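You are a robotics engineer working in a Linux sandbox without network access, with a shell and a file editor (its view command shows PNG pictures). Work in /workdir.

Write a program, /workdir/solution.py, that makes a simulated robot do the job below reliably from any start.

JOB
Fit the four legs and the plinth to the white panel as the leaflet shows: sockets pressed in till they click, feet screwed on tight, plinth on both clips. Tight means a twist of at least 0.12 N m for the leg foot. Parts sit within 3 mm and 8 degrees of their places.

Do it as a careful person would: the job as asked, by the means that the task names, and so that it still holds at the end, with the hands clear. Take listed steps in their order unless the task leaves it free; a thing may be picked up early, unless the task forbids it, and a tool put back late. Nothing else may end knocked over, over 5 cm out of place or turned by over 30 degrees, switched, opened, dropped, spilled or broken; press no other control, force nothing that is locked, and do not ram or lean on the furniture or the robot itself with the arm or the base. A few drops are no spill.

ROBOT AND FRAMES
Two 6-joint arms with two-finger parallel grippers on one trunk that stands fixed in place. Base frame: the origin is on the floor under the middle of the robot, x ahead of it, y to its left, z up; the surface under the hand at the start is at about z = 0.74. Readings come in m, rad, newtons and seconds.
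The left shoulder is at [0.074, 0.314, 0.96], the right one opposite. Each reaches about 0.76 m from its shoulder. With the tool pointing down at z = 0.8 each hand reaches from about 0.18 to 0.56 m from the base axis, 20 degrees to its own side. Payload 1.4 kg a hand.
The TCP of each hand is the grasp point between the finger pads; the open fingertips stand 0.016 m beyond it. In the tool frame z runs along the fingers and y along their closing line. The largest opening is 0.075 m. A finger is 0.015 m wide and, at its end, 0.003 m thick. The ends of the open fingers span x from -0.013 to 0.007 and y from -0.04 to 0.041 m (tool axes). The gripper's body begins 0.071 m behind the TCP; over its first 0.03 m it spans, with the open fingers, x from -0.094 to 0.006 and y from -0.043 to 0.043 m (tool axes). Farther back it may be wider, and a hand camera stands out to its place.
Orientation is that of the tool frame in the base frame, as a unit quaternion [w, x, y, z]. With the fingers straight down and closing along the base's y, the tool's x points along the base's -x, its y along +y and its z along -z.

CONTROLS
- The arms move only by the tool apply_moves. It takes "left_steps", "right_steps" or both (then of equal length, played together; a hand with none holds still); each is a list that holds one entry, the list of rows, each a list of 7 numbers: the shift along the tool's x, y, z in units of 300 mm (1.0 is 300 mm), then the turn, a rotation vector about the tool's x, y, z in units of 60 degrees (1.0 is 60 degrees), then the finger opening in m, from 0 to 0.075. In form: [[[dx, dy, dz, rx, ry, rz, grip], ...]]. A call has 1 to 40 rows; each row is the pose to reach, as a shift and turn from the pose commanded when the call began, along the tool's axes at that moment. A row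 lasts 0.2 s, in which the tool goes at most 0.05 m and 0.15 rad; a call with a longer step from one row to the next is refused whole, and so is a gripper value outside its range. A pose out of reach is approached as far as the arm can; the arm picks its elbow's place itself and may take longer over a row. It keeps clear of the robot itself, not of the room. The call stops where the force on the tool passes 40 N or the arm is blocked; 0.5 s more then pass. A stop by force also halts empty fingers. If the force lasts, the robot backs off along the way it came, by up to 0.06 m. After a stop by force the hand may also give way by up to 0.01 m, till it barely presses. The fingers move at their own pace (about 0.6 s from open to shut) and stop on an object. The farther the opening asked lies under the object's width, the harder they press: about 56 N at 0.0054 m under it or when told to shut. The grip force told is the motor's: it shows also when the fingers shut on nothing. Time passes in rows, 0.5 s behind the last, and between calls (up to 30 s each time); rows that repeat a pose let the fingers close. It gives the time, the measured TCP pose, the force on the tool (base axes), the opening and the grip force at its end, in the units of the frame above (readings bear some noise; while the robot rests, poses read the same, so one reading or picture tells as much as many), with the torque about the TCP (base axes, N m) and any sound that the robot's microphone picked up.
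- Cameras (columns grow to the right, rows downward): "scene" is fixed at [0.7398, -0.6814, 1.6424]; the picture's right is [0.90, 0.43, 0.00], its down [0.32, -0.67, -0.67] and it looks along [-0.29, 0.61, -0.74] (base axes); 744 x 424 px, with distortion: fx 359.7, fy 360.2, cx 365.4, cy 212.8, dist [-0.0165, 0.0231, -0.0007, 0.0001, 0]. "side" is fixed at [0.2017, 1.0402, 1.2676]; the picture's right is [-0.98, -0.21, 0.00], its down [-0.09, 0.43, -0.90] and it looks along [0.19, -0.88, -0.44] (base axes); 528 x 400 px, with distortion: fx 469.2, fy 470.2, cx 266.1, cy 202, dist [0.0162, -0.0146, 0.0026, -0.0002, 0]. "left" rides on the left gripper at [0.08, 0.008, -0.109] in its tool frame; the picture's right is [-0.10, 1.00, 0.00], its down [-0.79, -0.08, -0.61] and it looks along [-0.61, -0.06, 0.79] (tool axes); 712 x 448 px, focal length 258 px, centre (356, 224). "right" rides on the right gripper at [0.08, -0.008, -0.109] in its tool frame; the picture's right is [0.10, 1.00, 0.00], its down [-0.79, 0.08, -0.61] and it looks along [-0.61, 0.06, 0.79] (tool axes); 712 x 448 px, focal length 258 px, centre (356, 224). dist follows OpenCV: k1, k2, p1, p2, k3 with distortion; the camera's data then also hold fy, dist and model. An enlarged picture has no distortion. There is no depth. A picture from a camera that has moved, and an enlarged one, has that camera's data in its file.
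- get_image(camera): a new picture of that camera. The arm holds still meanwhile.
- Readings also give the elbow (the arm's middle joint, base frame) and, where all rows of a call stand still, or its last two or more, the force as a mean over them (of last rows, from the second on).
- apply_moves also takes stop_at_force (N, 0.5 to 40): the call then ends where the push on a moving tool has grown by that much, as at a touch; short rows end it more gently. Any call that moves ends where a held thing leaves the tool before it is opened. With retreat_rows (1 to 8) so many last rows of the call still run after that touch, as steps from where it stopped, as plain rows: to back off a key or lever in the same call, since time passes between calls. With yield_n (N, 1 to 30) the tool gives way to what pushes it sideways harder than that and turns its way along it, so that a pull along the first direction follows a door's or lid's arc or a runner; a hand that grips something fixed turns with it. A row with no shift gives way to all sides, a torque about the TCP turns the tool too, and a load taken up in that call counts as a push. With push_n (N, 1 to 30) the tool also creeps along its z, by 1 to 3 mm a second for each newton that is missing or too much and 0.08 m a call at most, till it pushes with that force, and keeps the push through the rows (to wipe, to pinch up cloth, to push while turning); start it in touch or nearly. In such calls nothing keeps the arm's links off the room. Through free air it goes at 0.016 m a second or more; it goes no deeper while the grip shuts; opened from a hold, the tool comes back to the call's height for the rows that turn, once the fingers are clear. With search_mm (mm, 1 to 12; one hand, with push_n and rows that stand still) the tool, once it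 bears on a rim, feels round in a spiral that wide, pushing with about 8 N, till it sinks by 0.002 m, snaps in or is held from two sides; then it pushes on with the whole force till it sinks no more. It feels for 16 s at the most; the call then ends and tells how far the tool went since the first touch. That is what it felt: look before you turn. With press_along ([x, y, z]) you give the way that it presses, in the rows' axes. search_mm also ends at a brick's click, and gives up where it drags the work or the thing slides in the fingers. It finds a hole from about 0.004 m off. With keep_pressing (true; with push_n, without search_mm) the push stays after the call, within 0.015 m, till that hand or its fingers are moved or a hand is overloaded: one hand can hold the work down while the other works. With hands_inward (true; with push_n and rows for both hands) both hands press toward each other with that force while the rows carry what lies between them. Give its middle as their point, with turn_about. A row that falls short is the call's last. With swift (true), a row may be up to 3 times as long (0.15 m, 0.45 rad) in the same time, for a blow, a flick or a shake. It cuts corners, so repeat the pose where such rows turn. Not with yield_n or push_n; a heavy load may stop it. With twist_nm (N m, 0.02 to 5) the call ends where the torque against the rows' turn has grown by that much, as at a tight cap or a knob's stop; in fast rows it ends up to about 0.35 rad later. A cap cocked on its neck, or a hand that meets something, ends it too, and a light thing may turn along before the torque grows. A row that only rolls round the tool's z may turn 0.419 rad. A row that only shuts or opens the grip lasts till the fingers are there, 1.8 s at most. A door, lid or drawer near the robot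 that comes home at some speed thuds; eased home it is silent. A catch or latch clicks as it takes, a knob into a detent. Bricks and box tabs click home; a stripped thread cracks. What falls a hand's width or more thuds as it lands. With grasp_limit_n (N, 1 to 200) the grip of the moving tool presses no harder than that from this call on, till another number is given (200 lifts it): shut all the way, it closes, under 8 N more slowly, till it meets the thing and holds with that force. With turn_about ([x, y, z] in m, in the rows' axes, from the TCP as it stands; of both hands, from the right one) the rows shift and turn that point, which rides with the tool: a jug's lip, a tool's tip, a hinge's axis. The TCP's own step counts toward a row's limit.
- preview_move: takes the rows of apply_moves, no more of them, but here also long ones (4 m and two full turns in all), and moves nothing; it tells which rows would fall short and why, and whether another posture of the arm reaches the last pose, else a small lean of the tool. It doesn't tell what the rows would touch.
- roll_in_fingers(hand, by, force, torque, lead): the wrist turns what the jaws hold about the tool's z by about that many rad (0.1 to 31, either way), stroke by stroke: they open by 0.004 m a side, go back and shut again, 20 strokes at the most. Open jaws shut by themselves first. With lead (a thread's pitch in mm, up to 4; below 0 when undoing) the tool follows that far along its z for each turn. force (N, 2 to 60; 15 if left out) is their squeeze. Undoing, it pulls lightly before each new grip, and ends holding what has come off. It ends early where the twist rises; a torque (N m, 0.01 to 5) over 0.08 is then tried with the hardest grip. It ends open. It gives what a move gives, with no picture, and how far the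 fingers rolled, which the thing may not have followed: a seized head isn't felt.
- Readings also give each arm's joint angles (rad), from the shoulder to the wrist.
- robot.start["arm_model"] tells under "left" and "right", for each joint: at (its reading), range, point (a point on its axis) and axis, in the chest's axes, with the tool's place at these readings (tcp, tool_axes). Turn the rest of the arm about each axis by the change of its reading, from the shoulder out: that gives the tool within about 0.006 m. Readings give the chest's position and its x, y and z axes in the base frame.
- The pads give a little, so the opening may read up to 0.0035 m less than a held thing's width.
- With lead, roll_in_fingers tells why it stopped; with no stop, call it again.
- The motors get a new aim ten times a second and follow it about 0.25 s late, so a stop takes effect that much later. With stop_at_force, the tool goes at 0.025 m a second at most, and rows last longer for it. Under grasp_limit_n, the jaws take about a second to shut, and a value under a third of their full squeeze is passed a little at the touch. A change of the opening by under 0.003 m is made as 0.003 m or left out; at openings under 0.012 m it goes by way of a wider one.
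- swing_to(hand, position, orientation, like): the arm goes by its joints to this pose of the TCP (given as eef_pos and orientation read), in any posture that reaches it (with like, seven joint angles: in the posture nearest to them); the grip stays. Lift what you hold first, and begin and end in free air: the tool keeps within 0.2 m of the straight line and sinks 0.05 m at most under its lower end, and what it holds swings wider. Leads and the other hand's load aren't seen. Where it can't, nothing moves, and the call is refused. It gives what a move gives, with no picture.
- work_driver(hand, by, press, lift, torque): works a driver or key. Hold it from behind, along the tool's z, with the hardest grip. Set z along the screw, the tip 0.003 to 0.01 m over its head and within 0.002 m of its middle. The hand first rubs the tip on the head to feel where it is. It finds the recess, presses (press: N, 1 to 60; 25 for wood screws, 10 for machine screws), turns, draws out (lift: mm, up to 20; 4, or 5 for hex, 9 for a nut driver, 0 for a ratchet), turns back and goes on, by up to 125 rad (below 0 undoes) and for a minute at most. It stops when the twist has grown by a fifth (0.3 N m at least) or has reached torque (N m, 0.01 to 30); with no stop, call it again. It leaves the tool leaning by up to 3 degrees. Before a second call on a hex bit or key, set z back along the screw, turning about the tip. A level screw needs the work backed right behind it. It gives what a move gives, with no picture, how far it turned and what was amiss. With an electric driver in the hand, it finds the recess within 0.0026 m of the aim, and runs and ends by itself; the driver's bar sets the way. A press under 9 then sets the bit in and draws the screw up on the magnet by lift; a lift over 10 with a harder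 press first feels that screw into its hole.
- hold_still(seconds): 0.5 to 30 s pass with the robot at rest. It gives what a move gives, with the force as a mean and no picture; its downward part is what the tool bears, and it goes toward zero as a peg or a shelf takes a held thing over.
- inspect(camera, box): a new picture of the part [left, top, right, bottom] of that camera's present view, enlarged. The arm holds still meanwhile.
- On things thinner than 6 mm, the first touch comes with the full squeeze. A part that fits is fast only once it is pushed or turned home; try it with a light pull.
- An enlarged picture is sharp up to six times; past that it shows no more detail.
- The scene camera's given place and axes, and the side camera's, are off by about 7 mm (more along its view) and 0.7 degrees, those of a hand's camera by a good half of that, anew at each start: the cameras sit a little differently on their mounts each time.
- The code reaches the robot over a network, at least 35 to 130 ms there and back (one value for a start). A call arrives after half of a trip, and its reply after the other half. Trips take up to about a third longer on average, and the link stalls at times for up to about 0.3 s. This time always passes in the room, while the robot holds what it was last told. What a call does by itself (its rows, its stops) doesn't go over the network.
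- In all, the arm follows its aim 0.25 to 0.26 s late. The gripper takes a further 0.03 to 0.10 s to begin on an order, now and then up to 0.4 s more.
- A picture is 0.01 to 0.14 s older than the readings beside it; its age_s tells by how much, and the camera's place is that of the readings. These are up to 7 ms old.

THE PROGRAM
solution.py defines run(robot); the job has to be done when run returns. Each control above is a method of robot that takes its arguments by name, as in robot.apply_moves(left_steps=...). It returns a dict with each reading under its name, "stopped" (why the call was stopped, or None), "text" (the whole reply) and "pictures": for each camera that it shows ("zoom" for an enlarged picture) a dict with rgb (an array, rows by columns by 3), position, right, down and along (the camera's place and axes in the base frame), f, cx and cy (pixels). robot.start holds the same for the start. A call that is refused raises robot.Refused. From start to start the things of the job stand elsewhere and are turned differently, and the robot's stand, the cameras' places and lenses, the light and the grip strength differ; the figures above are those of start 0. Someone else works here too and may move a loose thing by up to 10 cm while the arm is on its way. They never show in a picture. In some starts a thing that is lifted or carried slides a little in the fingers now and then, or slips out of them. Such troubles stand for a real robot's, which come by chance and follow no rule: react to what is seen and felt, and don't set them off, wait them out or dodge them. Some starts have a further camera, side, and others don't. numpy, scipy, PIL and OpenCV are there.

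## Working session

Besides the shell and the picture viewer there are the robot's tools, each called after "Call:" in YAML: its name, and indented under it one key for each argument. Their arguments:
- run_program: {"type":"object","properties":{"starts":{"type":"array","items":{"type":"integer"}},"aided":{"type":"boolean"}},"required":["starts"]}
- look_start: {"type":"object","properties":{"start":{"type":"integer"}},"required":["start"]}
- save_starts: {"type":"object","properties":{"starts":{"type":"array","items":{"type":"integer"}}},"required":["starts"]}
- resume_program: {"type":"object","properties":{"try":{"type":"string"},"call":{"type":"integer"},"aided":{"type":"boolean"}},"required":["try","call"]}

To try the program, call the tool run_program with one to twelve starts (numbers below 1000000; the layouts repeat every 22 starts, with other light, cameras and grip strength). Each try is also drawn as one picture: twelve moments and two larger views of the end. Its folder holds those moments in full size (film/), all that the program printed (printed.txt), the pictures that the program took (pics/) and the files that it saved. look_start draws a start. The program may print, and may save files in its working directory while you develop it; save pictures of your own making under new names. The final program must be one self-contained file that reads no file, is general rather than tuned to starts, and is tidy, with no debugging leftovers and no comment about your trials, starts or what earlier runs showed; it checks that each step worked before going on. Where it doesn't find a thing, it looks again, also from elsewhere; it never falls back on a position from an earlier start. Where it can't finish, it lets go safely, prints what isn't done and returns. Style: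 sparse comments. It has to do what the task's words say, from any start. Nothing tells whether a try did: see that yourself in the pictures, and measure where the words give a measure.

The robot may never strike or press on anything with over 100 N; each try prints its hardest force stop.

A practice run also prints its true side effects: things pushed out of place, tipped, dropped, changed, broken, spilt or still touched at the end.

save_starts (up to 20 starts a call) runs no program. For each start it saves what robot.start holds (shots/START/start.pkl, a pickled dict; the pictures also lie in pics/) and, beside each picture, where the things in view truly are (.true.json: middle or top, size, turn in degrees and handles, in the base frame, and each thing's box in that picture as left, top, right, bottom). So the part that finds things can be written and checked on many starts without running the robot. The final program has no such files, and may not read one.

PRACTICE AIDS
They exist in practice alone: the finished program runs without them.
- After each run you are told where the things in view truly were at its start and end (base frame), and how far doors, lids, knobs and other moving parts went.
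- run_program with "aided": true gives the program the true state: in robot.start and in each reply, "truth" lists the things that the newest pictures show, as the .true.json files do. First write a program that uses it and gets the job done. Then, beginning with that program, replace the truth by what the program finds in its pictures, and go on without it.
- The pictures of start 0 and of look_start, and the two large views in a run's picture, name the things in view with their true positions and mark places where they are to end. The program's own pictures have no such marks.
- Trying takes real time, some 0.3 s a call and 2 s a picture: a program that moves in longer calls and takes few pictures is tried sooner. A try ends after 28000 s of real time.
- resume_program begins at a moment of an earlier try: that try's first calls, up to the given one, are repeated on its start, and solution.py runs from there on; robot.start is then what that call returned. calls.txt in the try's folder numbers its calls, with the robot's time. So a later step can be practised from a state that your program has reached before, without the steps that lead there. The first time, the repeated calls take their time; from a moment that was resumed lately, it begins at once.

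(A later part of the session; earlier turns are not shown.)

```bash
cd /workdir; cat dev/p8_job.py
```

```text
# ---------------------------------------------------------------- the table

PANEL_VIEWS = [(0, 18, 0.46), (45, 18, 0.4), (35, 40, 0.4), (0, 45, 0.47), (-35, 40, 0.4), (-50, 18, 0.4),
               (-80, 18, 0.36), (0, 10, 0.34), (80, 18, 0.36)]
TABLE_VIEWS = [(0.56, 0.1, 0), (0.34, 0.2, -20), (0.58, 0.28, 25), (0.3, 0.36, 0), (0.58, 0.42, -25),
               (0.3, 0.54, 20), (0.5, 0.56, 25), (0.42, 0.64, -20)]
COUNTS = {"socket": 4, "tube": 4, "clip": 2, "foot": 4, "plinth": 1}
SOCKET_LOW = -9.5
TUBE_LOW = SOCKET_LOW + SOCKET_FLOOR
# For each part: what it goes onto, its height over the panel when home, how far it slides there (mm).
SEATS = {"socket": ("panel", SOCKET_LOW, -SOCKET_LOW),
         "tube": ("socket", TUBE_LOW, SOCKET_TOP - SOCKET_FLOOR),
         "clip": ("tube", SOCKET_LOW + SOCKET_TOP, TUBE_TOP + SOCKET_FLOOR - SOCKET_TOP),
         "foot": ("tube", TUBE_LOW + TUBE_TOP - STEM, STEM)}
THREAD, PLINTH_BACK = 0.012, 0.1006
LYING = {"socket": 103, "tube": 90, "foot": 61}


class Bench:
    """What is known of the table, and the ways to move over it."""

    def __init__(self, robot):
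        self.arms = [Arm(robot, "left"), Arm(robot, "right")]
        self.panel, self.table, self.things = None, None, []
        self.legs = {hole: {} for hole in HOLES}
        self.surveys, self.tried, self.failed = 0, [], []

    def other(self, arm):
        return self.arms[arm is self.arms[0]]

    def home(self, kind, hole=None, over=0.0):
        place = PLINTH_BACK * X if kind == "plinth" else np.r_[hole, SEATS[kind][1]] * MM
        return self.panel.T @ pose(place + over * Z)

    def bodies(self, *but):
        return [body for body in self.things if body not in but]

    def near(self, body):
        return [other for other in self.bodies(body) if other.kind not in ("rest", "leaflet", "unseen")
                and norm(other.middle - body.middle) < other.radius + body.radius + 0.17]

    def fitted(self):
        return [body for body in self.things if body.fitted]

    def wanted(self, kind):
        return COUNTS[kind] - sum(body.kind == kind for body in self.fitted())

    def loose(self, kind):
        parts = [body for body in self.things if body.kind == kind and not body.fitted]
        return sorted(parts, key=lambda part: -part.found)[:self.wanted(kind)]

    def around(self, arm, *but):
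        other = self.other(arm)
        return self.bodies(arm.held, *but) + FIXTURES + as_obstacle(other, other.q, other.width)

    def travel(self, arm, q, grip=None):
        arm.take_aim()
        arm.follow(route(arm, q, self.around(arm)), 0.7 if arm.held else 1.0, grip)

    def park(self, arm):
        q = np.array([arm.sign * 0.75, -0.45, 0.25, -0.45, 0, 0])
        if abs(arm.q - q).max() > 0.1:
            self.travel(arm, q)

    # Looking.

    def view(self, arm, target, aside, tilt, distance, *bodies):
        """A picture of the target, enlarged round the bodies if some are given; None if the arm can't get there."""
        q = lookout(arm, target, aside, tilt, distance, self.around(arm))
        if q is None:
            return None
        self.travel(arm, q, WIDEST)
        return self.close_up(arm, *bodies) if bodies else arm.look()

    def close_up(self, arm, *bodies):
        points = np.vstack([apply(body.T, body.points) for body in bodies])
        return arm.look(np.vstack([points + 0.012 * way for way in (X, -X, Y, -Y)]))

    def calibrate(self, arm):
        """Learns the arm's reading errors from views of the bare panel; gives those views."""
        views, movable, arm.sightings = [], self.panel is None, []
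        for aside, tilt, distance in PANEL_VIEWS * 2:
            target = np.array([0.44, 0, PANEL_TOP]) if self.panel is None else self.panel.T[:3, 3]
            view = self.view(arm, target, aside, tilt, distance)
            if view is None:
                continue
            known = len(arm.sightings)
            if not (known and sight_panel(arm, view, self.panel.T, known < 4)
                    or sight_panel(arm, view, spot_panel(view), True)):
                continue
            if self.panel is None:
                found = view.T @ arm.sightings[0][1]
                self.panel = Body("panel", pose([*found[:2, 3], PANEL_TOP], turn(Z * turn_of(found)[2])))
            arm.calibrate(self.panel, movable)
            views.append(view)
            if len(views) == len(PANEL_VIEWS):
                break
        if len(views) < 5:
            raise Trouble("the panel is not to be seen")
        for view in views:
            T = arm.truly(view.q)
            view.T, view.hidden = T @ arm.true_mount(), arm.own_bodies(T)
        return views

    def look_round(self):
        """Views of the whole table from both hands, from other angles each time."""
        views, swing = [], (1, -1, 0.3)[self.surveys % 3]
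        for arm in self.arms:
            self.park(self.other(arm))
            if self.table is None:
                views += self.calibrate(arm)
            else:
                views += [self.view(arm, self.panel.T[:3, 3], aside, 18, 0.42) for aside in (-35, 35)]
            views += [self.view(arm, np.array([x, arm.sign * y, TABLE]), arm.sign * aside * swing, 10, 0.42)
                      for x, y, aside in TABLE_VIEWS]
        self.park(self.arms[1])
        self.surveys += 1
        if self.table is None:
            self.table = self.panel.T.copy()
        return [view for view in views if view]

    def shift_panel(self, T):
        """Takes note that the panel, with all that is fitted to it, lies at T."""
        change = pose([*T[:2, 3], PANEL_TOP], turn(Z * turn_of(T)[2])) @ inv(self.panel.T)
        for body in self.fitted() + [self.panel]:
            body.T = change @ body.T

    def find_panel(self, views):
        """Finds the panel again in views of it."""
        fits = [(0.38, None)]
        for view in [None] + views[:3]:
            seen = Body("panel", self.panel.T if view is None else spot_panel(view))
            for reaches in ((25, 18, 12, 8), (8, 5, 3, 2, 1.5)):
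                legs = [Body(part.kind, seen.T @ inv(self.panel.T) @ part.T) for part in self.fitted()]
                found, count, _ = refine(seen, views, [20, 20, 1, 0.3, 0.3, 5], legs + self.loose("plinth"), reaches, 1.0, 7 * MM)
            log("panel", "%.2f" % found, count, (gap(self.panel.T, seen.T) * 1e3).round(1))
            fits.append((found * (count > 60), seen.T))
            if fits[-1][0] > 0.6:
                break
        T = max(fits, key=lambda fit: fit[0])[1]
        if T is None:
            raise Trouble("the panel is not to be seen")
        self.shift_panel(T)

    def on_table(self, body):
        x, y, z = apply(inv(self.table), body.middle)
        return -0.22 < x < 0.4 and abs(y) < 0.635

    def take_stock(self):
        """Finds all that stands on the table."""
        self.things = self.bodies(UNSEEN) + [UNSEEN]
        views = []
        for _ in range(2):
            views += self.look_round()
            survey = Survey(views)
            if self.surveys > 1:
                self.find_panel([views[i] for i in survey.best_for(self.panel)])
                self.check_legs(survey)
            fixed, ground = self.fitted(), [self.panel]
            ground += [body for body in self.things if "block" in body.kind] or survey.blocks()
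            plinth = survey.plinth(ground[:1] + fixed) if self.wanted("plinth") else None
            boards = [plinth] if plinth else []
            boards += [body for body in self.things if body.kind == "rest"] or [Body("rest", body.T) for body in boards]
            parts = [part for part in survey.parts(ground, fixed + boards[:bool(plinth)]) if self.on_table(part)]
            self.things = ground + fixed + boards + parts + survey.leaflet(self.panel) + [UNSEEN]
            log("stock", [(p.kind, round(float(p.found), 2), p.middle.round(3).tolist(), round(lean(p.T) / DEG)) for p in parts], plinth and plinth.middle)
            if all(len(self.loose(kind)) == self.wanted(kind) for kind in COUNTS):
                break
        self.things.remove(UNSEEN)

    def seated(self, survey, kind, hole):
        """A part of this kind that the survey shows in its seat; None if there is none."""
        others = [body for body in self.fitted() if body is not self.legs[hole].get(kind)] + [self.panel]
        for over, heading in itertools.product((0, THREAD) if kind == "foot" else (0,), range(0, 360, 360 - 340 * (kind == "clip"))):
            home = self.home(kind, hole, over)
            part = Body(kind, home @ pose(R=turn(Z * heading * DEG)))
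            found = survey.fitted(part, others, [3, 3, 3, 3, 3, 10], (5, 3, 1.5))
            log("seated", kind, hole, heading, "%.2f" % found) if found > 0.3 or kind != "clip" else 0
            if found > 0.55 and norm(gap(home, part.T)[:3]) < 0.005 and lean(part.T) < 7 * DEG:
                return part
        return None

    def check_legs(self, survey):
        """Strikes off the fitted parts that are gone, and takes over those that have dropped into their seats."""
        for (hole, leg), (kind, (under, _, _)) in itertools.product(self.legs.items(), SEATS.items()):
            possible = (under == "panel" or under in leg) and (kind != "clip" or hole in FAR)
            if kind not in leg:
                if part := possible and self.seated(survey, kind, hole):
                    leg[kind], part.fitted = part, True
                    self.things.append(part)
            elif not possible or kind != "clip" and np.subtract(*survey.overlap(leg[kind], [self.panel])) < 0:
                log("gone", kind, hole)
                self.things.remove(leg.pop(kind))

    def relook(self, arm, part):
        """Fits the part to a close view of it from where the hand is."""
        seen, view = Body(part.kind, part.T), self.close_up(arm, part)
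        other = self.other(arm)
        view.hidden += as_obstacle(other, other.q, other.width)
        spreads = [4, 4, 1.5, 0.5, 0.5, 2] if part.fitted else [4, 4, 2, 4, 4, 5]
        found, count, _ = refine(seen, [view], hinged(seen, pose(seen.middle), spreads), self.near(part),
                                 (7, 5, 3, 1.5, 1), vague=part.kind in ("foot", "plinth"))
        log("relook", part.kind, "%.2f" % found, count, (gap(part.T, seen.T) * 1e3).round(1))
        show(view, [seen], self.near(part), "relook")
        if found < 0.4 or count < 25:
            raise Lost(f"the {part.kind} is not where it was")
        part.T = seen.T

    def sight_leg(self, arm, part):
        """Finds how the leg that the part belongs to leans in its socket, if the hand's camera shows it."""
        leg = next(leg for leg in self.legs.values() if part in leg.values())
        tube, parts = leg["tube"], [leg[kind] for kind in ("tube", "foot") if kind in leg]
        seen = Body("leg", tube.T, [solid.lifted(one.T[2, 3] - tube.T[2, 3]) for one in parts for solid in one.solids])
        view = self.close_up(arm, seen)
        others = [body for body in self.near(tube) if body not in parts]
        found, count, _ = refine(seen, [view], hinged(seen, seen.T, [2.5, 2.5, 1.5, 2.5, 2.5, 0.1]), others,
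                                 (12, 8, 5, 3, 1.5, 1), vague=True)
        log("sight leg %.2f" % found, count, (gap(tube.T, seen.T) * 1e3).round(1))
        show(view, [Body("leg", seen.T, seen.solids)], others, "leg")
        if found > 0.45 and count > 25:
            for one in parts[::-1]:
                one.T = seen.T @ pose((one.T[2, 3] - tube.T[2, 3]) * Z, inv(tube.T)[:3, :3] @ one.T[:3, :3])

    def measure(self, arm, part, stands, spreads, guesses=()):
        """Fits the part to views from the hand, each of which is first set right by the panel and its sockets."""
        other, views = self.other(arm), []
        holes = [hole for hole in HOLES if self.legs[hole].get("socket", part) is not part]
        sockets = [self.legs[hole]["socket"] for hole in holes]
        frame = Body("panel", self.panel.T, SHAPES["panel"][:2] + [
            Round(SOCKET_LOW + low, SOCKET_LOW + high, radius, BLACK, at=hole) for hole in holes
            for low, high, radius in ((PEG, SOCKET_FLOOR, 27.9), (SOCKET_FLOOR, SOCKET_TOP, 21.45))])
        others = [body for body in self.near(self.panel) if body not in sockets + [part]]
        nearby = [socket for socket in sockets if part.distance(socket.middle) < 0.06]
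        for heading, tilt, distance in stands:
            aside = (turn_of(self.panel.T)[2] - bearing(arm, part.middle)) / DEG - arm.sign * heading
            whole = self.view(arm, part.middle, aside, tilt, distance)
            if whole is None:
                continue
            close, frame.T = self.close_up(arm, part, *nearby), self.panel.T
            for view in (whole, close):
                view.hidden += as_obstacle(other, other.q, other.width)
            found, count, _ = refine(frame, [whole, close], [3, 3, 2, 0.4, 0.4, 0.5], others + [part], (6, 4, 2.5, 1.5, 1))
            log("  anchor %.2f" % found, count, (gap(self.panel.T, frame.T) * 1e3).round(1))
            if found > 0.4 and count > 40:
                close.T = self.panel.T @ inv(frame.T) @ close.T
                views.append(close)
        others += sockets + [self.panel]
        reaches, fits = (14, 10, 7, 5, 3, 1.5, 1)[3 * (part.kind != "plinth"):], []
        for T in (part.T, *guesses):
            seen = Body(part.kind, T)
            found, count, _ = refine(seen, views, hinged(seen, T, spreads), others, reaches, 0.2, vague=part.kind == "plinth")
            fits.append((found, count, seen.T))
        found, count, seen.T = max(fits, key=lambda fit: fit[0] * fit[1])
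        log("measure", part.kind, "%.2f" % found, count, (gap(part.T, seen.T) * 1e3).round(1), "first %.2f %d" % fits[0][:2])
        for view in views: show(view, [seen, frame.__class__("panel", self.panel.T, frame.solids)], [body for body in others if body not in sockets + [self.panel]], "measure")
        if found < 0.4 or count < 25:
            raise Trouble(f"the {part.kind} is not to be seen")
        part.T = seen.T

    # Planning.

    def doubts(self, arm, tools):
        """What to take off the ratings of tool poses like those that have failed."""
        return 0.8 * sum((norm(tools[..., :3, 3] - T[:3, 3]) < 0.03) & ((tools[..., :3, :3] * T[:3, :3]).sum((-2, -1)) > 2.9)
                         for culprit, T in self.failed if culprit is arm)

    def options(self, kind, T, rises, *but, reserve=0.0):
        """Ratings by arm, grasp and heading for a part at T."""
        tools, widths = grasps(kind)
        return np.array([ratings(arm, T @ tools, widths, self.bodies(*but) + FIXTURES, rises, reserve)
                         - self.doubts(arm, T @ tools) for arm in self.arms])

    def grounded(self, part):
        """The part's pose, raised if it was measured to reach into the table or the panel."""
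        floor = PANEL_TOP if self.panel.distance(np.r_[part.middle[:2], PANEL_TOP - 0.009]) < 0 else TABLE
        return nudged(part.T, np.clip(floor - apply(part.T, part.points)[:, 2].min(), 0, 0.006) * Z)

    def spots(self, part):
        """A few free places to set the part down: between the arms, and near to each."""
        local = square_grid(np.arange(-0.155, 0.16, 0.02), np.arange(-0.54, 0.55, 0.02)).reshape(-1, 3)
        need = 0.035 if lean(part.T) < 0.8 else part.radius + 0.01
        out = (abs(local[:, :2]) - [0.135, 0.15]).max(1)
        holes = norm(local[:, None, :2] - np.array(HOLES) * MM).min(1)
        points = apply(self.panel.T, local - np.outer(out > 0, Z) * (PANEL_TOP - TABLE))
        room = np.min([body.distance(points + 0.01 * Z) for body in self.bodies(part, self.panel)], 0)
        free = (abs(out) > need - 0.008) & (holes > 0.035) & (room > need + 0.012)
        free &= apply(inv(self.table), points)[:, 0] - need > -0.195
        points, cramped = points[free], np.maximum(0.1 - room[free], 0)
        reach = np.array([norm((points - arm.base)[:, :2]) for arm in self.arms])
        chosen = []
        for cost, most in ((reach.max(0), 5), (abs(reach[0] - 0.37), 2), (abs(reach[1] - 0.37), 2)):
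            cost = cost + 1.5 * cramped + 0.1 * norm(points - part.middle)
            for _ in range(most):
                apart = np.all([norm(points - spot) > 0.05 for spot in chosen + [Z * 9]], 0)
                if apart.any():
                    chosen.append(points[apart][cost[apart].argmin()])
        return chosen

    def stopovers(self, part):
        """Poses in which the part can be left to be gripped anew."""
        poses = [resting(part.kind, 0, heading * DEG) for heading in range(0, 360, 30 if part.kind == "clip" else 360)]
        if lean(part.T) > 0.8 and part.kind != "clip":
            poses += [resting(part.kind, LYING[part.kind] * DEG, heading * DEG) for heading in range(0, 360, 45)]
        return [nudged(T, spot) for spot in self.spots(part) for T in poses]

    def plan(self, kind, end):
        """The part to take, the arm, the grasp and its width, and where to set the part down first (None if nowhere)."""
        parts = self.loose(kind)
        if not parts:
            raise Lost(f"no {kind} is to be seen")
        for leeway in (0, 0.005):
            starts = [self.options(kind, nudged(self.grounded(part), leeway * Z), (0.035,), part) for part in parts]
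            if np.isfinite(np.max(starts)):
                break
        best = (-np.inf,)

        def consider(part, start, target, value, stop):
            nonlocal best
            both = np.minimum(start.max(2), target) + 0.1 * (start.max(2) + target)
            side, k = np.unravel_index(both.argmax(), both.shape)
            if value(both.max()) > best[0]:
                best = value(both.max()), part, self.arms[side], k, start[side, k].argmax(), stop

        for part, start in zip(parts, starts):
            consider(part, start, end, lambda first: first, None)
        if best[0] < 2.3:
            part, start = max(zip(parts, starts), key=lambda pair: pair[1].max() - lean(pair[0].T))
            stops = self.stopovers(part)
            mids = np.array([self.options(kind, T, (0.035,), part).max(2) for T in stops])
            last = np.minimum(mids, end).max((1, 2))
            onward = np.maximum(last, [np.minimum(np.minimum(mids, mid).max((1, 2)), last).max() - 1 for mid in mids])
            for T, mid, rest in zip(stops, mids, onward):
                consider(part, start, mid, lambda first: min(first, 1.2 * rest) + 0.1 * first - 1.5, T)
        if not np.isfinite(best[0]):
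            raise Trouble(f"no {kind} can be brought to its place")
        _, part, arm, k, heading, stop = best
        log("plan", kind, "value %.2f" % best[0], arm.side, part.middle, "lean %.0f" % (lean(part.T) / DEG), "tilt %.0f" % (np.arccos(-grasps(kind)[0][k, 0, 2, 2]) / DEG), None if stop is None else stop[:3, 3])
        return part, arm, grasps(kind)[0][k, heading], grasps(kind)[1][k], stop

    def turned(self, arm, poses, rises, span=0):
        """That one of the poses of the held part which suits the arm best, turned about its axis if it is round."""
        headings = range(0, 360, 360 if arm.held.kind in ("clip", "plinth") else 10)
        poses = np.array([[T @ pose(R=turn(Z * heading * DEG)) for heading in headings] for T in poses])
        rating = ratings(arm, poses @ inv(arm.hold), arm.span, self.bodies(arm.held) + FIXTURES, rises)
        rating = ndimage.minimum_filter1d(rating, 2 * span + 1, mode="wrap")
        if rating.size > 1 and not np.isfinite(rating.max()):
            raise Trouble(f"the {arm.held.kind} can't be brought there as it is held")
        return poses[np.unravel_index(rating.argmax(), rating.shape)]

    # Taking and setting down.

    def opening(self, arm, part, T, width, approach):
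        """The widest opening for the way to this grasp that leaves the fingers enough room."""
        q = arm.joints(np.array([backed(T, *way) for way in ((0, 0), *approach)]))
        openings = np.minimum(width + AJAR + np.array([0.014, 0.007, 0]), WIDEST)
        room = np.array([clearance(*arm_cloud(arm, q, opening), self.around(arm, part), 0.011).min() for opening in openings])
        return openings[(room > room[-1] - 0.5 * MM).argmax()]

    def take(self, arm, part, tool, width, approach=APPROACH, limit=FULL_GRIP):
        """Takes hold of the part with the tool at this pose in the part's frame."""
        T = part.T @ tool
        self.tried = [(arm, T)]
        self.travel(arm, arm.joints(backed(T, *approach[1])), self.opening(arm, part, T, width, approach))
        (self.sight_leg if part.fitted and part.kind in ("tube", "foot") else self.relook)(arm, part)
        T, arm.span, arm.way_out = part.T @ tool, width, approach
        arm.glide(backed(T, *approach[0]), 0.5)
        arm.correct(backed(T, *approach[0]), [0.007, 0.003, 0.007])
        arm.glide(T, 0.25)
        if norm(gap(T, arm.T)[:3]) > 0.013:
            raise Trouble(f"the fingers don't get round the {part.kind}")
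        arm.correct(T, [0.004, 0.003, 0.006], 2)
        log("grasp miss", (gap(T, arm.T) * 1e3).round(1), "open %.3f" % arm.width)
        arm.work_fingers(0.0, limit)
        log("  width", arm.width, width)
        if not -0.005 < arm.width - width < 0.003:
            raise Lost(f"the fingers missed the {part.kind}")
        arm.held, arm.hold = part, inv(tool)

    def check_hold(self, arm, *ahead):
        """Measures how the part lies in the fingers; gives the picture, which also shows the bodies ahead."""
        part, hand = arm.held, arm.T
        if arm.width < arm.span - 0.012:
            arm.held = None
            raise Slipped(f"the {part.kind} slipped out of the fingers")
        part.T = held = hand @ arm.hold
        down = hand[2, 1] * hand[:3, 1] - Z
        slides = [nudged(held, drop * down) for drop in np.arange(0, GRIPS[part.kind][3] + 1, 8) * MM]
        view = self.close_up(arm, part, Body(part.kind, slides[-1]), *ahead)

        def fit(T, *stages):
            part.T = T
            for spreads, reaches in stages:
                found, count, _ = refine(part, [view], hinged(part, hand, spreads), self.near(part), reaches,
                                         step=1.5 * MM, vague=True)
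            odds = 1 + min(norm(gap(held, part.T) * np.repeat([25, 3], 3)), 0.5)
            return found * count / odds, found, part.T

        rough, fine = ([6, 2, 6, 2, 10, 3], (8, 5, 3)), ([3, 1, 3, 1.5, 4, 2], (2, 1, 0.6, 0.5))
        fits, rng = [(20, 0, held), fit(held, ([2, 1, 2, 0.7, 0.7, 2], (4, 2, 1, 0.6, 0.5)))], np.random.default_rng(0)
        if fits[1][1] < 0.85:
            fits += [fit(T, rough, fine) for T in slides]
            for x, z, tilt in rng.normal(size=(14, 3)) * [3 * MM, 3 * MM, 7 * DEG]:
                best = max(fits, key=lambda one: one[0])[2]
                fits.append(fit(hand @ pose([x, 0, z], turn(Y * tilt)) @ inv(hand) @ best, rough, fine))
        _, found, part.T = max(fits, key=lambda one: one[0])
        log("hold", "%.2f/%d %.2f/%d" % (fits[1][1], fits[1][0], found, max(f[0] for f in fits)), (gap(held, part.T) * 1e3).round(1))
        arm.hold = inv(hand) @ part.T
        show(view, [part], self.near(part), "hold", (hand, held))
        return view

    def let_go(self, arm):
        """Opens the fingers and draws the hand back the way it came."""
        if arm.held and not arm.held.fitted:
            arm.held.T = arm.T @ arm.hold
        arm.held, arm.load = None, 0.0
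        arm.work_fingers(min(max(arm.span, arm.width - 0.01) + AJAR, WIDEST))
        T, stations, arm.way_out = arm.T, arm.way_out, ()
        for station, speed in zip(stations, (0.3, 0.5)):
            if slack(arm.joints(backed(T, *station))) > -0.05:
                arm.glide(backed(T, *station), speed)

    def set_down(self, arm, *poses):
        part, T = arm.held, self.turned(arm, poses, (0.035,))
        self.travel(arm, arm.joints(nudged(T, 0.035 * Z) @ inv(arm.hold)))
        self.check_hold(arm)
        arm.glide(nudged(T, 0.006 * Z) @ inv(arm.hold), 0.3)
        arm.lower(T[2, 3] - 0.003)
        log("set down", (arm.tip - T[:3, 3]) * 1e3)
        self.let_go(arm)

    def fetch(self, kind, end):
        """Gets a part of this kind into a hand that can bring it to its place, by way of stopovers if need be."""
        for _ in range(5):
            part, arm, tool, width, stop = self.plan(kind, end)
            self.park(self.other(arm))
            self.take(arm, part, tool, width)
            arm.rise(0.035)
            self.check_hold(arm)
            if stop is None:
                return arm
            self.set_down(arm, stop)
            self.relook(arm, part)
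        raise Trouble(f"the {kind} can't be gripped as it has to be")
```

```bash
cd /workdir; cat dev/p4_arm.py
```

```text
# ---------------------------------------------------------------- one arm

# For each joint: the lead that beats its friction, its play (rad), and the flex that the readings miss (rad per N m).
FRICTION = np.array([3, 13, 13, 8, 8, 7]) * 1e-3
PLAY = np.array([2.4, 1.2, 0.6, 0.3, 0.8, 0.7]) * 1e-3
FLEX = np.array([0, 1, 1.5, 6.5, 22, 0]) * 1e-3
# Spread of the other reading errors: joint zeros, shift of the tool, tilt of the shoulder, camera shift and turn.
READING_ERRORS = np.array([20, 20, 20, 60, 50, 50, 30, 30, 10, 6, 8, 4, 4, 4, 10, 10, 10]) * 1e-3
SHOULDER_TILT = -0.02
WIDEST, FULL_GRIP = 0.075, 200


def camera_pose(picture):
    axes = np.array([picture["right"], picture["down"], picture["along"]]).T
    return pose(picture["position"], Rotation.from_matrix(axes).as_matrix())


class Arm:
    """Moves one arm in true room coordinates and takes pictures with its camera."""

    def __init__(self, robot, side):
        self.robot, self.side, self.sign = robot, side, 1 if side == "left" else -1
        self.base = np.array([0.06, 0.3 * self.sign, 0.96])
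        self.errors, self.sightings = np.zeros(len(READING_ERRORS)), []
        self.q, self.way, self.aim, self.urge = None, np.zeros(6), None, np.zeros(6)
        self.lag = {1: FRICTION.copy(), -1: -FRICTION}
        self.held, self.hold, self.grip, self.limit = None, pose(), WIDEST, FULL_GRIP
        self.span, self.way_out, self.load, self.borne = 0.0, (), 0.0, np.zeros(6)
        self.note(robot.start)
        self.lens = robot.get_image(camera=side)["pictures"][side]
        camera, tool = camera_pose(self.lens), chain(self.base, self.q)[0]
        self.mount = pose([0.08, 0.008 * self.sign, -0.1095], (inv(tool) @ camera)[:3, :3])
        self.skew = (tool @ self.mount)[:3, 3] - camera[:3, 3]

    def note(self, reply):
        self.reply, self.width = reply, reply[self.side + "_gripper_width"]
        self.force, self.twist = np.array(reply[self.side + "_contact_force"]), reply[self.side + "_torque"][2]
        R = Rotation.from_quat(np.roll(reply[self.side + "_orientation"], -1)).as_matrix()
        q = np.delete(reply[self.side + "_joint angles"], 2) - np.array([0, 0, 1, 1, 1, 0]) * np.pi / 2
        self.arrive(q * [-self.sign, 1, 1, 1, self.sign, self.sign], pose(reply[self.side + "_eef_pos"], R), 0.4, 0.8)

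    def arrive(self, q, T, q_spread, turn_spread):
        """Takes note of the joint angles that best agree with q and the tool pose T (spreads in mrad)."""
        tool, places, axes = chain(self.base, q)
        weights = q_spread / np.repeat([0.1, turn_spread], 3)
        J = weights[:, None] * jacobian(tool, places, axes)
        q = q + np.linalg.solve(J.T @ J + np.eye(6), J.T @ (weights * gap(tool, T)))
        if self.q is not None:
            self.way = np.clip(self.way + (q - self.q) / PLAY, -1, 1)
        self.q = q

    # The true hand differs from the readings; a few pictures of the panel tell how.

    def shoulder(self, errors):
        return pose(self.base, turn([errors[9], errors[10] + SHOULDER_TILT, 0]))

    def misread(self, q, errors):
        """What the readings q miss: by zeros and flex, and by the shift of the tool, which grows as the elbow straightens."""
        frames = chain(0 * Z, q)
        J = jacobian(*frames)
        shift = np.broadcast_to(np.r_[errors[6:9], 0, 0, 0], q.shape)[..., None]
        shift = J.swapaxes(-1, -2) @ np.linalg.solve(J @ J.swapaxes(-1, -2) + 1e-4 * np.eye(6), shift)
        return errors[:6] + FLEX * own_weight(*frames), shift[..., 0]

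    def frames(self, q, errors=None):
        """The true tool poses, joint places and joint axes."""
        errors = self.errors if errors is None else errors
        (T, places, axes), shoulder = chain(0 * Z, q + sum(self.misread(q, errors))), self.shoulder(errors)
        return shoulder @ T, apply(shoulder, places), axes @ shoulder[:3, :3].T

    def truly(self, q, errors=None):
        return self.frames(q, errors)[0]

    def joints(self, T):
        """The readings at which the tool truly is at the poses T; NaN out of reach."""
        every = joints_for(0 * Z, inv(self.shoulder(self.errors)) @ T).reshape(-1, 6)
        near = slack(every) > -0.4
        q = goal = every[near]
        for _ in range(3):
            plain, shift = self.misread(q, self.errors)
            wanted, k = (goal - plain)[:, 2] - STRAIGHT, shift[:, 2] * (q[:, 2] - STRAIGHT)
            bend = (wanted + np.sqrt(np.maximum(wanted ** 2 - 4 * k, 0))) / 2
            q = goal - plain - shift + np.outer(shift[:, 2] - k / np.maximum(bend, 0.05), FOLDING)
        every[near], every[~near] = np.where((wanted ** 2 > 4 * k)[:, None], q, np.nan), np.nan
        return every.reshape(T.shape[:-2] + (6,))

    def bend(self, q):
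        """How far the elbow is from the end of the arm's true reach."""
        bend, shift = q[..., 2] - STRAIGHT, self.errors[6] * np.cos(q[..., 0]) + self.errors[7] * np.sin(q[..., 0])
        return bend - abs(shift) / 0.129 / np.maximum(bend, 0.05)

    def true_mount(self, errors=None):
        errors = self.errors if errors is None else errors
        return nudged(self.mount, errors[11:14], errors[14:17])

    @property
    def links(self):
        """The joint angles with the play of the gears and the flex under the load."""
        return self.q - PLAY * self.way - FLEX * self.borne / (FLEX + 1 / STIFFNESS)

    @property
    def T(self):
        return self.truly(self.links)

    def calibrate(self, panel, movable):
        """Fits the reading errors to the sightings of the panel, and its place too if it is movable."""
        q, seen, root = (np.array(v) for v in zip(*self.sightings))
        # Straight ahead of the shoulder and near the table, the tool's place is read about right.
        ahead = pose(self.base + [0.24, 0, -0.16], DOWN)
        q = np.vstack([q, joints_for(self.base, ahead)])

        def placed(x):
            return nudged(panel.T, x[-3:] * [1, 1, 0], Z * x[-1]) if movable else panel.T

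        def misses(x):
            errors = x[:-3] * READING_ERRORS
            T, P = self.truly(q, errors), placed(x)
            found = T[:-1] @ self.true_mount(errors) @ seen
            miss = np.c_[found[:, :3, 3] - P[:3, 3], turn_of(found[:, :3, :3] @ P[:3, :3].T)]
            miss = (root @ miss[..., None]).ravel()
            return np.r_[miss / (1 + miss ** 2 / 9) ** 0.25, x, (T[-1] - ahead)[:3, 3] / (2 * MM)]

        x = least_squares(misses, np.r_[self.errors / READING_ERRORS, 0, 0, 0], method="lm").x
        self.errors, panel.T = x[:-3] * READING_ERRORS, placed(x)

    # Pictures.

    def own_bodies(self, T):
        return [Body("hand", T, fingers(self.width, 1.5)), Body("hand", T, HOUSING)]

    def look(self, points=None):
        """A picture from the hand, enlarged round the points if some are given."""
        if points is None:
            picture = self.robot.get_image(camera=self.side)["pictures"][self.side]
        else:
            whole = View(self.lens, self.T @ self.true_mount())
            pixels = whole.project(points)[0]
            low, high = np.clip([pixels.min(0), pixels.max(0)], 0, whole.size)
            half = whole.size * np.clip(((high - low) / whole.size).max(), 1 / 6, 1) / 2
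            middle = np.clip((low + high) / 2, half, whole.size - half)
            frame = [int(round(v)) for v in (*(middle - half), *(middle + half))]
            picture = self.robot.inspect(camera=self.side, box=frame)["pictures"]["zoom"]
        self.arrive(self.q, nudged(camera_pose(picture), self.skew) @ inv(self.mount), 2, 0.2)
        view = View(picture, self.T @ self.true_mount(), self.own_bodies(self.T))
        view.q, view.width = self.links, self.width
        return view

    # Motion.

    def call(self, name, **arguments):
        try:
            self.note(getattr(self.robot, name)(**arguments))
        except self.robot.Refused as refusal:
            raise Refusal(f"{name} was refused: {refusal}") from None
        stopped = self.reply["stopped"] or ("fell short" if " short" in self.reply["text"] else "")
        if stopped:
            self.aim = None
        if "left the tool" in stopped:
            self.held, self.load, self.borne = None, 0.0, np.zeros(6)
            raise Slipped("a part slipped out of the fingers")
        return stopped

    def take_aim(self):
        """Commands an absolute pose, so that the rows that follow start from a known one."""
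        aim = self.q + self.borne if self.aim is None else self.aim
        T = chain(self.base, aim)[0]
        with contextlib.suppress(Refusal):
            self.call("swing_to", hand=self.side, position=T[:3, 3].tolist(), like=self.reply[self.side + "_joint angles"],
                      orientation=np.roll(Rotation.from_matrix(T[:3, :3]).as_quat(), 1).tolist())
        self.aim = aim

    def command(self, aims, grip=None, **options):
        """Sends one row for each set of joint angles; tells why the arm stopped early, if it did."""
        if self.aim is None:
            self.take_aim()
        self.grip = self.grip if grip is None else grip
        aims = np.array(aims)
        for step in np.diff([self.aim, *aims], axis=0):
            self.urge = np.where(abs(step) > 0.0005, np.sign(step), self.urge)
        while len(aims):
            steps = inv(chain(self.base, self.aim)[0]) @ chain(self.base, aims[:40])[0]
            turns = turn_of(steps)
            n = max(1, int(np.cumprod(norm(turns) < 1.5).sum()))
            rows = np.c_[steps[:n, :3, 3] / 0.3, turns[:n] / (60 * DEG), np.full(n, self.grip)]
            stopped = self.call("apply_moves", **{self.side + "_steps": [rows.tolist()]}, **options)
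            if stopped:
                return stopped
            self.aim, aims = aims[n - 1], aims[n:]
        return ""

    def paced(self, path, speed):
        """Rows along a path of joint angles that start and end gently."""
        path = np.array(path)
        dense = np.vstack([np.linspace(a, b, 12, endpoint=False) for a, b in zip(path, path[1:])] + [path[-1:]])
        T = chain(self.base, dense)[0]
        shifts = norm(np.diff(T[:, :3, 3], axis=0))
        turns = norm(turn_of(T[1:, :3, :3] @ T[:-1, :3, :3].transpose(0, 2, 1)))
        length = np.r_[0, np.cumsum(np.maximum(shifts / 0.042, turns / 0.125) / speed + 1e-9)]
        n = int(np.ceil(length[-1] + 0.8)) if length[-1] > 0.5 else 1
        strides = np.r_[0.6, np.ones(n - 2), 0.6] if n > 1 else np.ones(1)
        at = np.cumsum(strides) / strides.sum() * length[-1]
        return np.array([np.interp(at, length, joint) for joint in dense.T]).T

    def friction(self, way):
        """How far the command leads joints that move this way."""
        return np.where(way > 0, self.lag[1], self.lag[-1]) + 0.1 * abs(self.borne) * way

    def follow(self, path, speed=1.0, grip=None, push=None):
        """Leads the joints along a path, with the command far enough ahead to beat their friction.

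        With push, the tip pushes with that force on the way, and eases off at the end.
        """
        if self.aim is None:
            self.take_aim()
        start, stuck, way = self.q, self.links, self.way
        aims, lead = [self.aim], self.aim - stuck - PLAY * way - self.borne
        for q in self.paced([stuck, *path], speed * 0.9):
            moves = abs(q - stuck) > 0.002
            way, stuck = np.where(moves, np.sign(q - stuck), way), np.where(moves, q, stuck)
            lead = np.where(moves, self.friction(way), lead)
            aim = stuck + PLAY * way + lead
            aims.append(aim + self.strain(q, 0 * Z if push is None else push))
        self.borne = self.strain(stuck, 0 * Z)
        if push is not None:
            aims.append(aim + self.borne)
        self.send(aims[1:], grip)
        if not self.load and not (self.held and self.held.fitted):
            for sign, lag in self.lag.items():
                lag += ((way == sign) & (sign * (self.q - start) > 0.05)) * 0.2 * np.clip(
                    self.aim - self.q - lag, -0.008, 0.008)

    def split(self, aims):
        """Rows from the present command through the aims, short enough to be accepted."""
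        rows = []
        for a, b in zip([self.aim, *aims], aims):
            step = gap(*chain(self.base, [a, b])[0])
            rows += list(np.linspace(a, b, int(max(norm(step[:3]) / 0.047, norm(step[3:]) / 0.135)) + 2)[1:])
        return rows

    def send(self, aims, grip=None):
        if stopped := self.command(self.split(aims), grip):
            raise Trouble(f"the {self.side} arm was stopped: {stopped}")

    def line(self, T, start=None):
        """Joint angles along the straight way to T."""
        start = self.T if start is None else start
        n = int(norm(gap(start, T) * np.repeat([1, 0.2], 3)) / 0.02) + 1
        return self.joints(np.array([between(start, T, (i + 1) / n) for i in range(n)]))

    def glide(self, T, speed=0.5, push=None):
        path = self.line(T)
        if slack(path).min() < -0.06:
            raise Trouble("a pose is out of reach")
        self.follow(path, speed, push=push)

    def inch(self, step):
        """Moves the joints by small steps; for those that turn back, the command first crosses most of the friction."""
        if self.aim is None:
            self.take_aim()
        way = np.sign(step) * (abs(step) > 0.0012)
        across = np.where(way == self.urge, 0.05, 0.7) * (self.friction(way) - self.friction(-way))
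        self.send(np.linspace(self.aim, self.aim + step * abs(way) + across + PLAY * (way - self.way) * abs(way), 3)[1:])

    def correct(self, T, within, tries=3):
        """Takes out what friction has left of the way to T, till the miss along each of its axes is within bounds."""
        for _ in range(tries):
            miss, step = gap(self.T, T), self.joints(T) - self.links
            log("  correct", (miss * 1e3).round(1), (step * 1e3).round(1))
            if (abs(miss[:3] @ T[:3, :3]) < within).all() and norm(miss[3:]) < 8 * np.max(within) or not abs(step).max() < 0.15:
                break
            self.inch(step)

    def work_fingers(self, grip, limit=FULL_GRIP):
        if self.aim is None:
            self.take_aim()
        options, self.limit = {} if limit == self.limit else {"grasp_limit_n": limit}, limit
        self.command([self.aim] * 2, grip, **options)

    # Fine work with the end of the held part.

    @property
    def tip(self):
        return (self.T @ self.hold)[:3, 3]

    def rates(self, q=None):
        """How the tip shifts and turns with each joint."""
        T, places, axes = self.frames(self.q if q is None else q)
        return jacobian(T @ self.hold, places, axes)

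    def strain(self, q, force):
        """How far the command must lead each joint to carry the load and push with the force."""
        J = self.rates(q)[:3]
        return force @ J / STIFFNESS + self.load * J[2] * (FLEX + 1 / STIFFNESS)

    def weigh(self):
        """Corrects the load by how far the joints hang behind their command."""
        rate = self.rates()[2] / STIFFNESS
        behind = self.aim - self.q - self.friction(self.urge)
        self.load = np.clip(rate @ behind / (rate @ rate), 2, 10)
        self.borne = self.strain(self.q, 0 * Z)
        log("weigh %.2f" % self.load, ((behind - rate * self.load) * 1e3).round(1), self.urge)

    def unload(self):
        """Hands the load over to what the part stands on."""
        borne, self.load, self.borne = self.borne, 0.0, np.zeros(6)
        self.send(np.linspace(self.aim, self.aim - borne, 5)[1:])

    def trim(self, T, axes=()):
        """Turns the joints whose steps are the finest, till the shoulder alone would lower the tip onto T.

        The held part is also set straight about the given axes of T.
        """
        rows = block_diag(np.eye(3), 0.1 * T[:3, list(axes)].T)
        free = [1, 3, 4, 0, 5][:len(rows)]
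        for _ in range(7):
            J, miss, step = rows @ self.rates(), rows @ gap(self.T @ self.hold, T), np.zeros(6)
            left = miss - J[:, 1] * miss[2] / J[2, 1]
            log("trim", left * 1e3, miss[2] * 1e3)
            if norm(left) < (0.5 + 0.15 * len(axes)) * MM:
                break
            step[free] = np.linalg.solve(J[:, free], miss)
            self.inch(np.clip(step, -0.05, 0.05) * (np.arange(6) != 1))

    def lower(self, level, pushes=0):
        """Brings the tip to the level by the shoulder alone; each of the pushes adds about a newton if it stays short."""
        shoulder = np.eye(6)[1] / self.rates()[2, 1]
        self.follow([self.links + shoulder * (level - self.tip[2])], 0.2)
        for _ in range(pushes):
            if self.tip[2] > level + 0.003:
                self.inch(-0.003 * shoulder)

    def rise(self, by):
        """Lifts the tip straight up as far as the arm reaches well, and the rest of the way from the shoulder."""
        level, path = self.tip[2] + by, self.line(nudged(self.T, by * Z))
        good = np.cumprod((slack(path) > -0.06) & (self.bend(path) > 0.15)) > 0
        if good.any():
            self.follow(path[good], 0.2)
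        if not good.all():
            self.lower(level)

    def bear(self, T, force, rows=3):
        """Commands the held part to T, and so much farther that its tip pushes with the force; tells of a stop."""
        if self.aim is None:
            self.take_aim()
        goal = self.joints(T @ inv(self.hold))
        lead = self.strain(self.q, force)
        step = goal - self.links + lead - self.strain(self.q, 0 * Z)
        aim = goal + PLAY * self.way + lead + (abs(step) > 0.002) * self.friction(np.sign(step)) * [1, 1, 1, 0.5, 0.5, 0.5]
        if slack(aim) < -0.15:
            raise Trouble("the arm can't press there")
        self.borne = self.strain(self.q, 0 * Z)
        return self.command(self.split(np.linspace(self.aim, aim, rows + 1)[1:]))

    def ease(self):
        """Stops pushing."""
        if self.aim is not None:
            self.command(self.split(np.linspace(self.aim, self.links + PLAY * self.way + self.borne, 4)[1:]))

    def heard(self, sound):
        return any(line.startswith("heard") and sound in line for line in self.reply["text"].splitlines())
```

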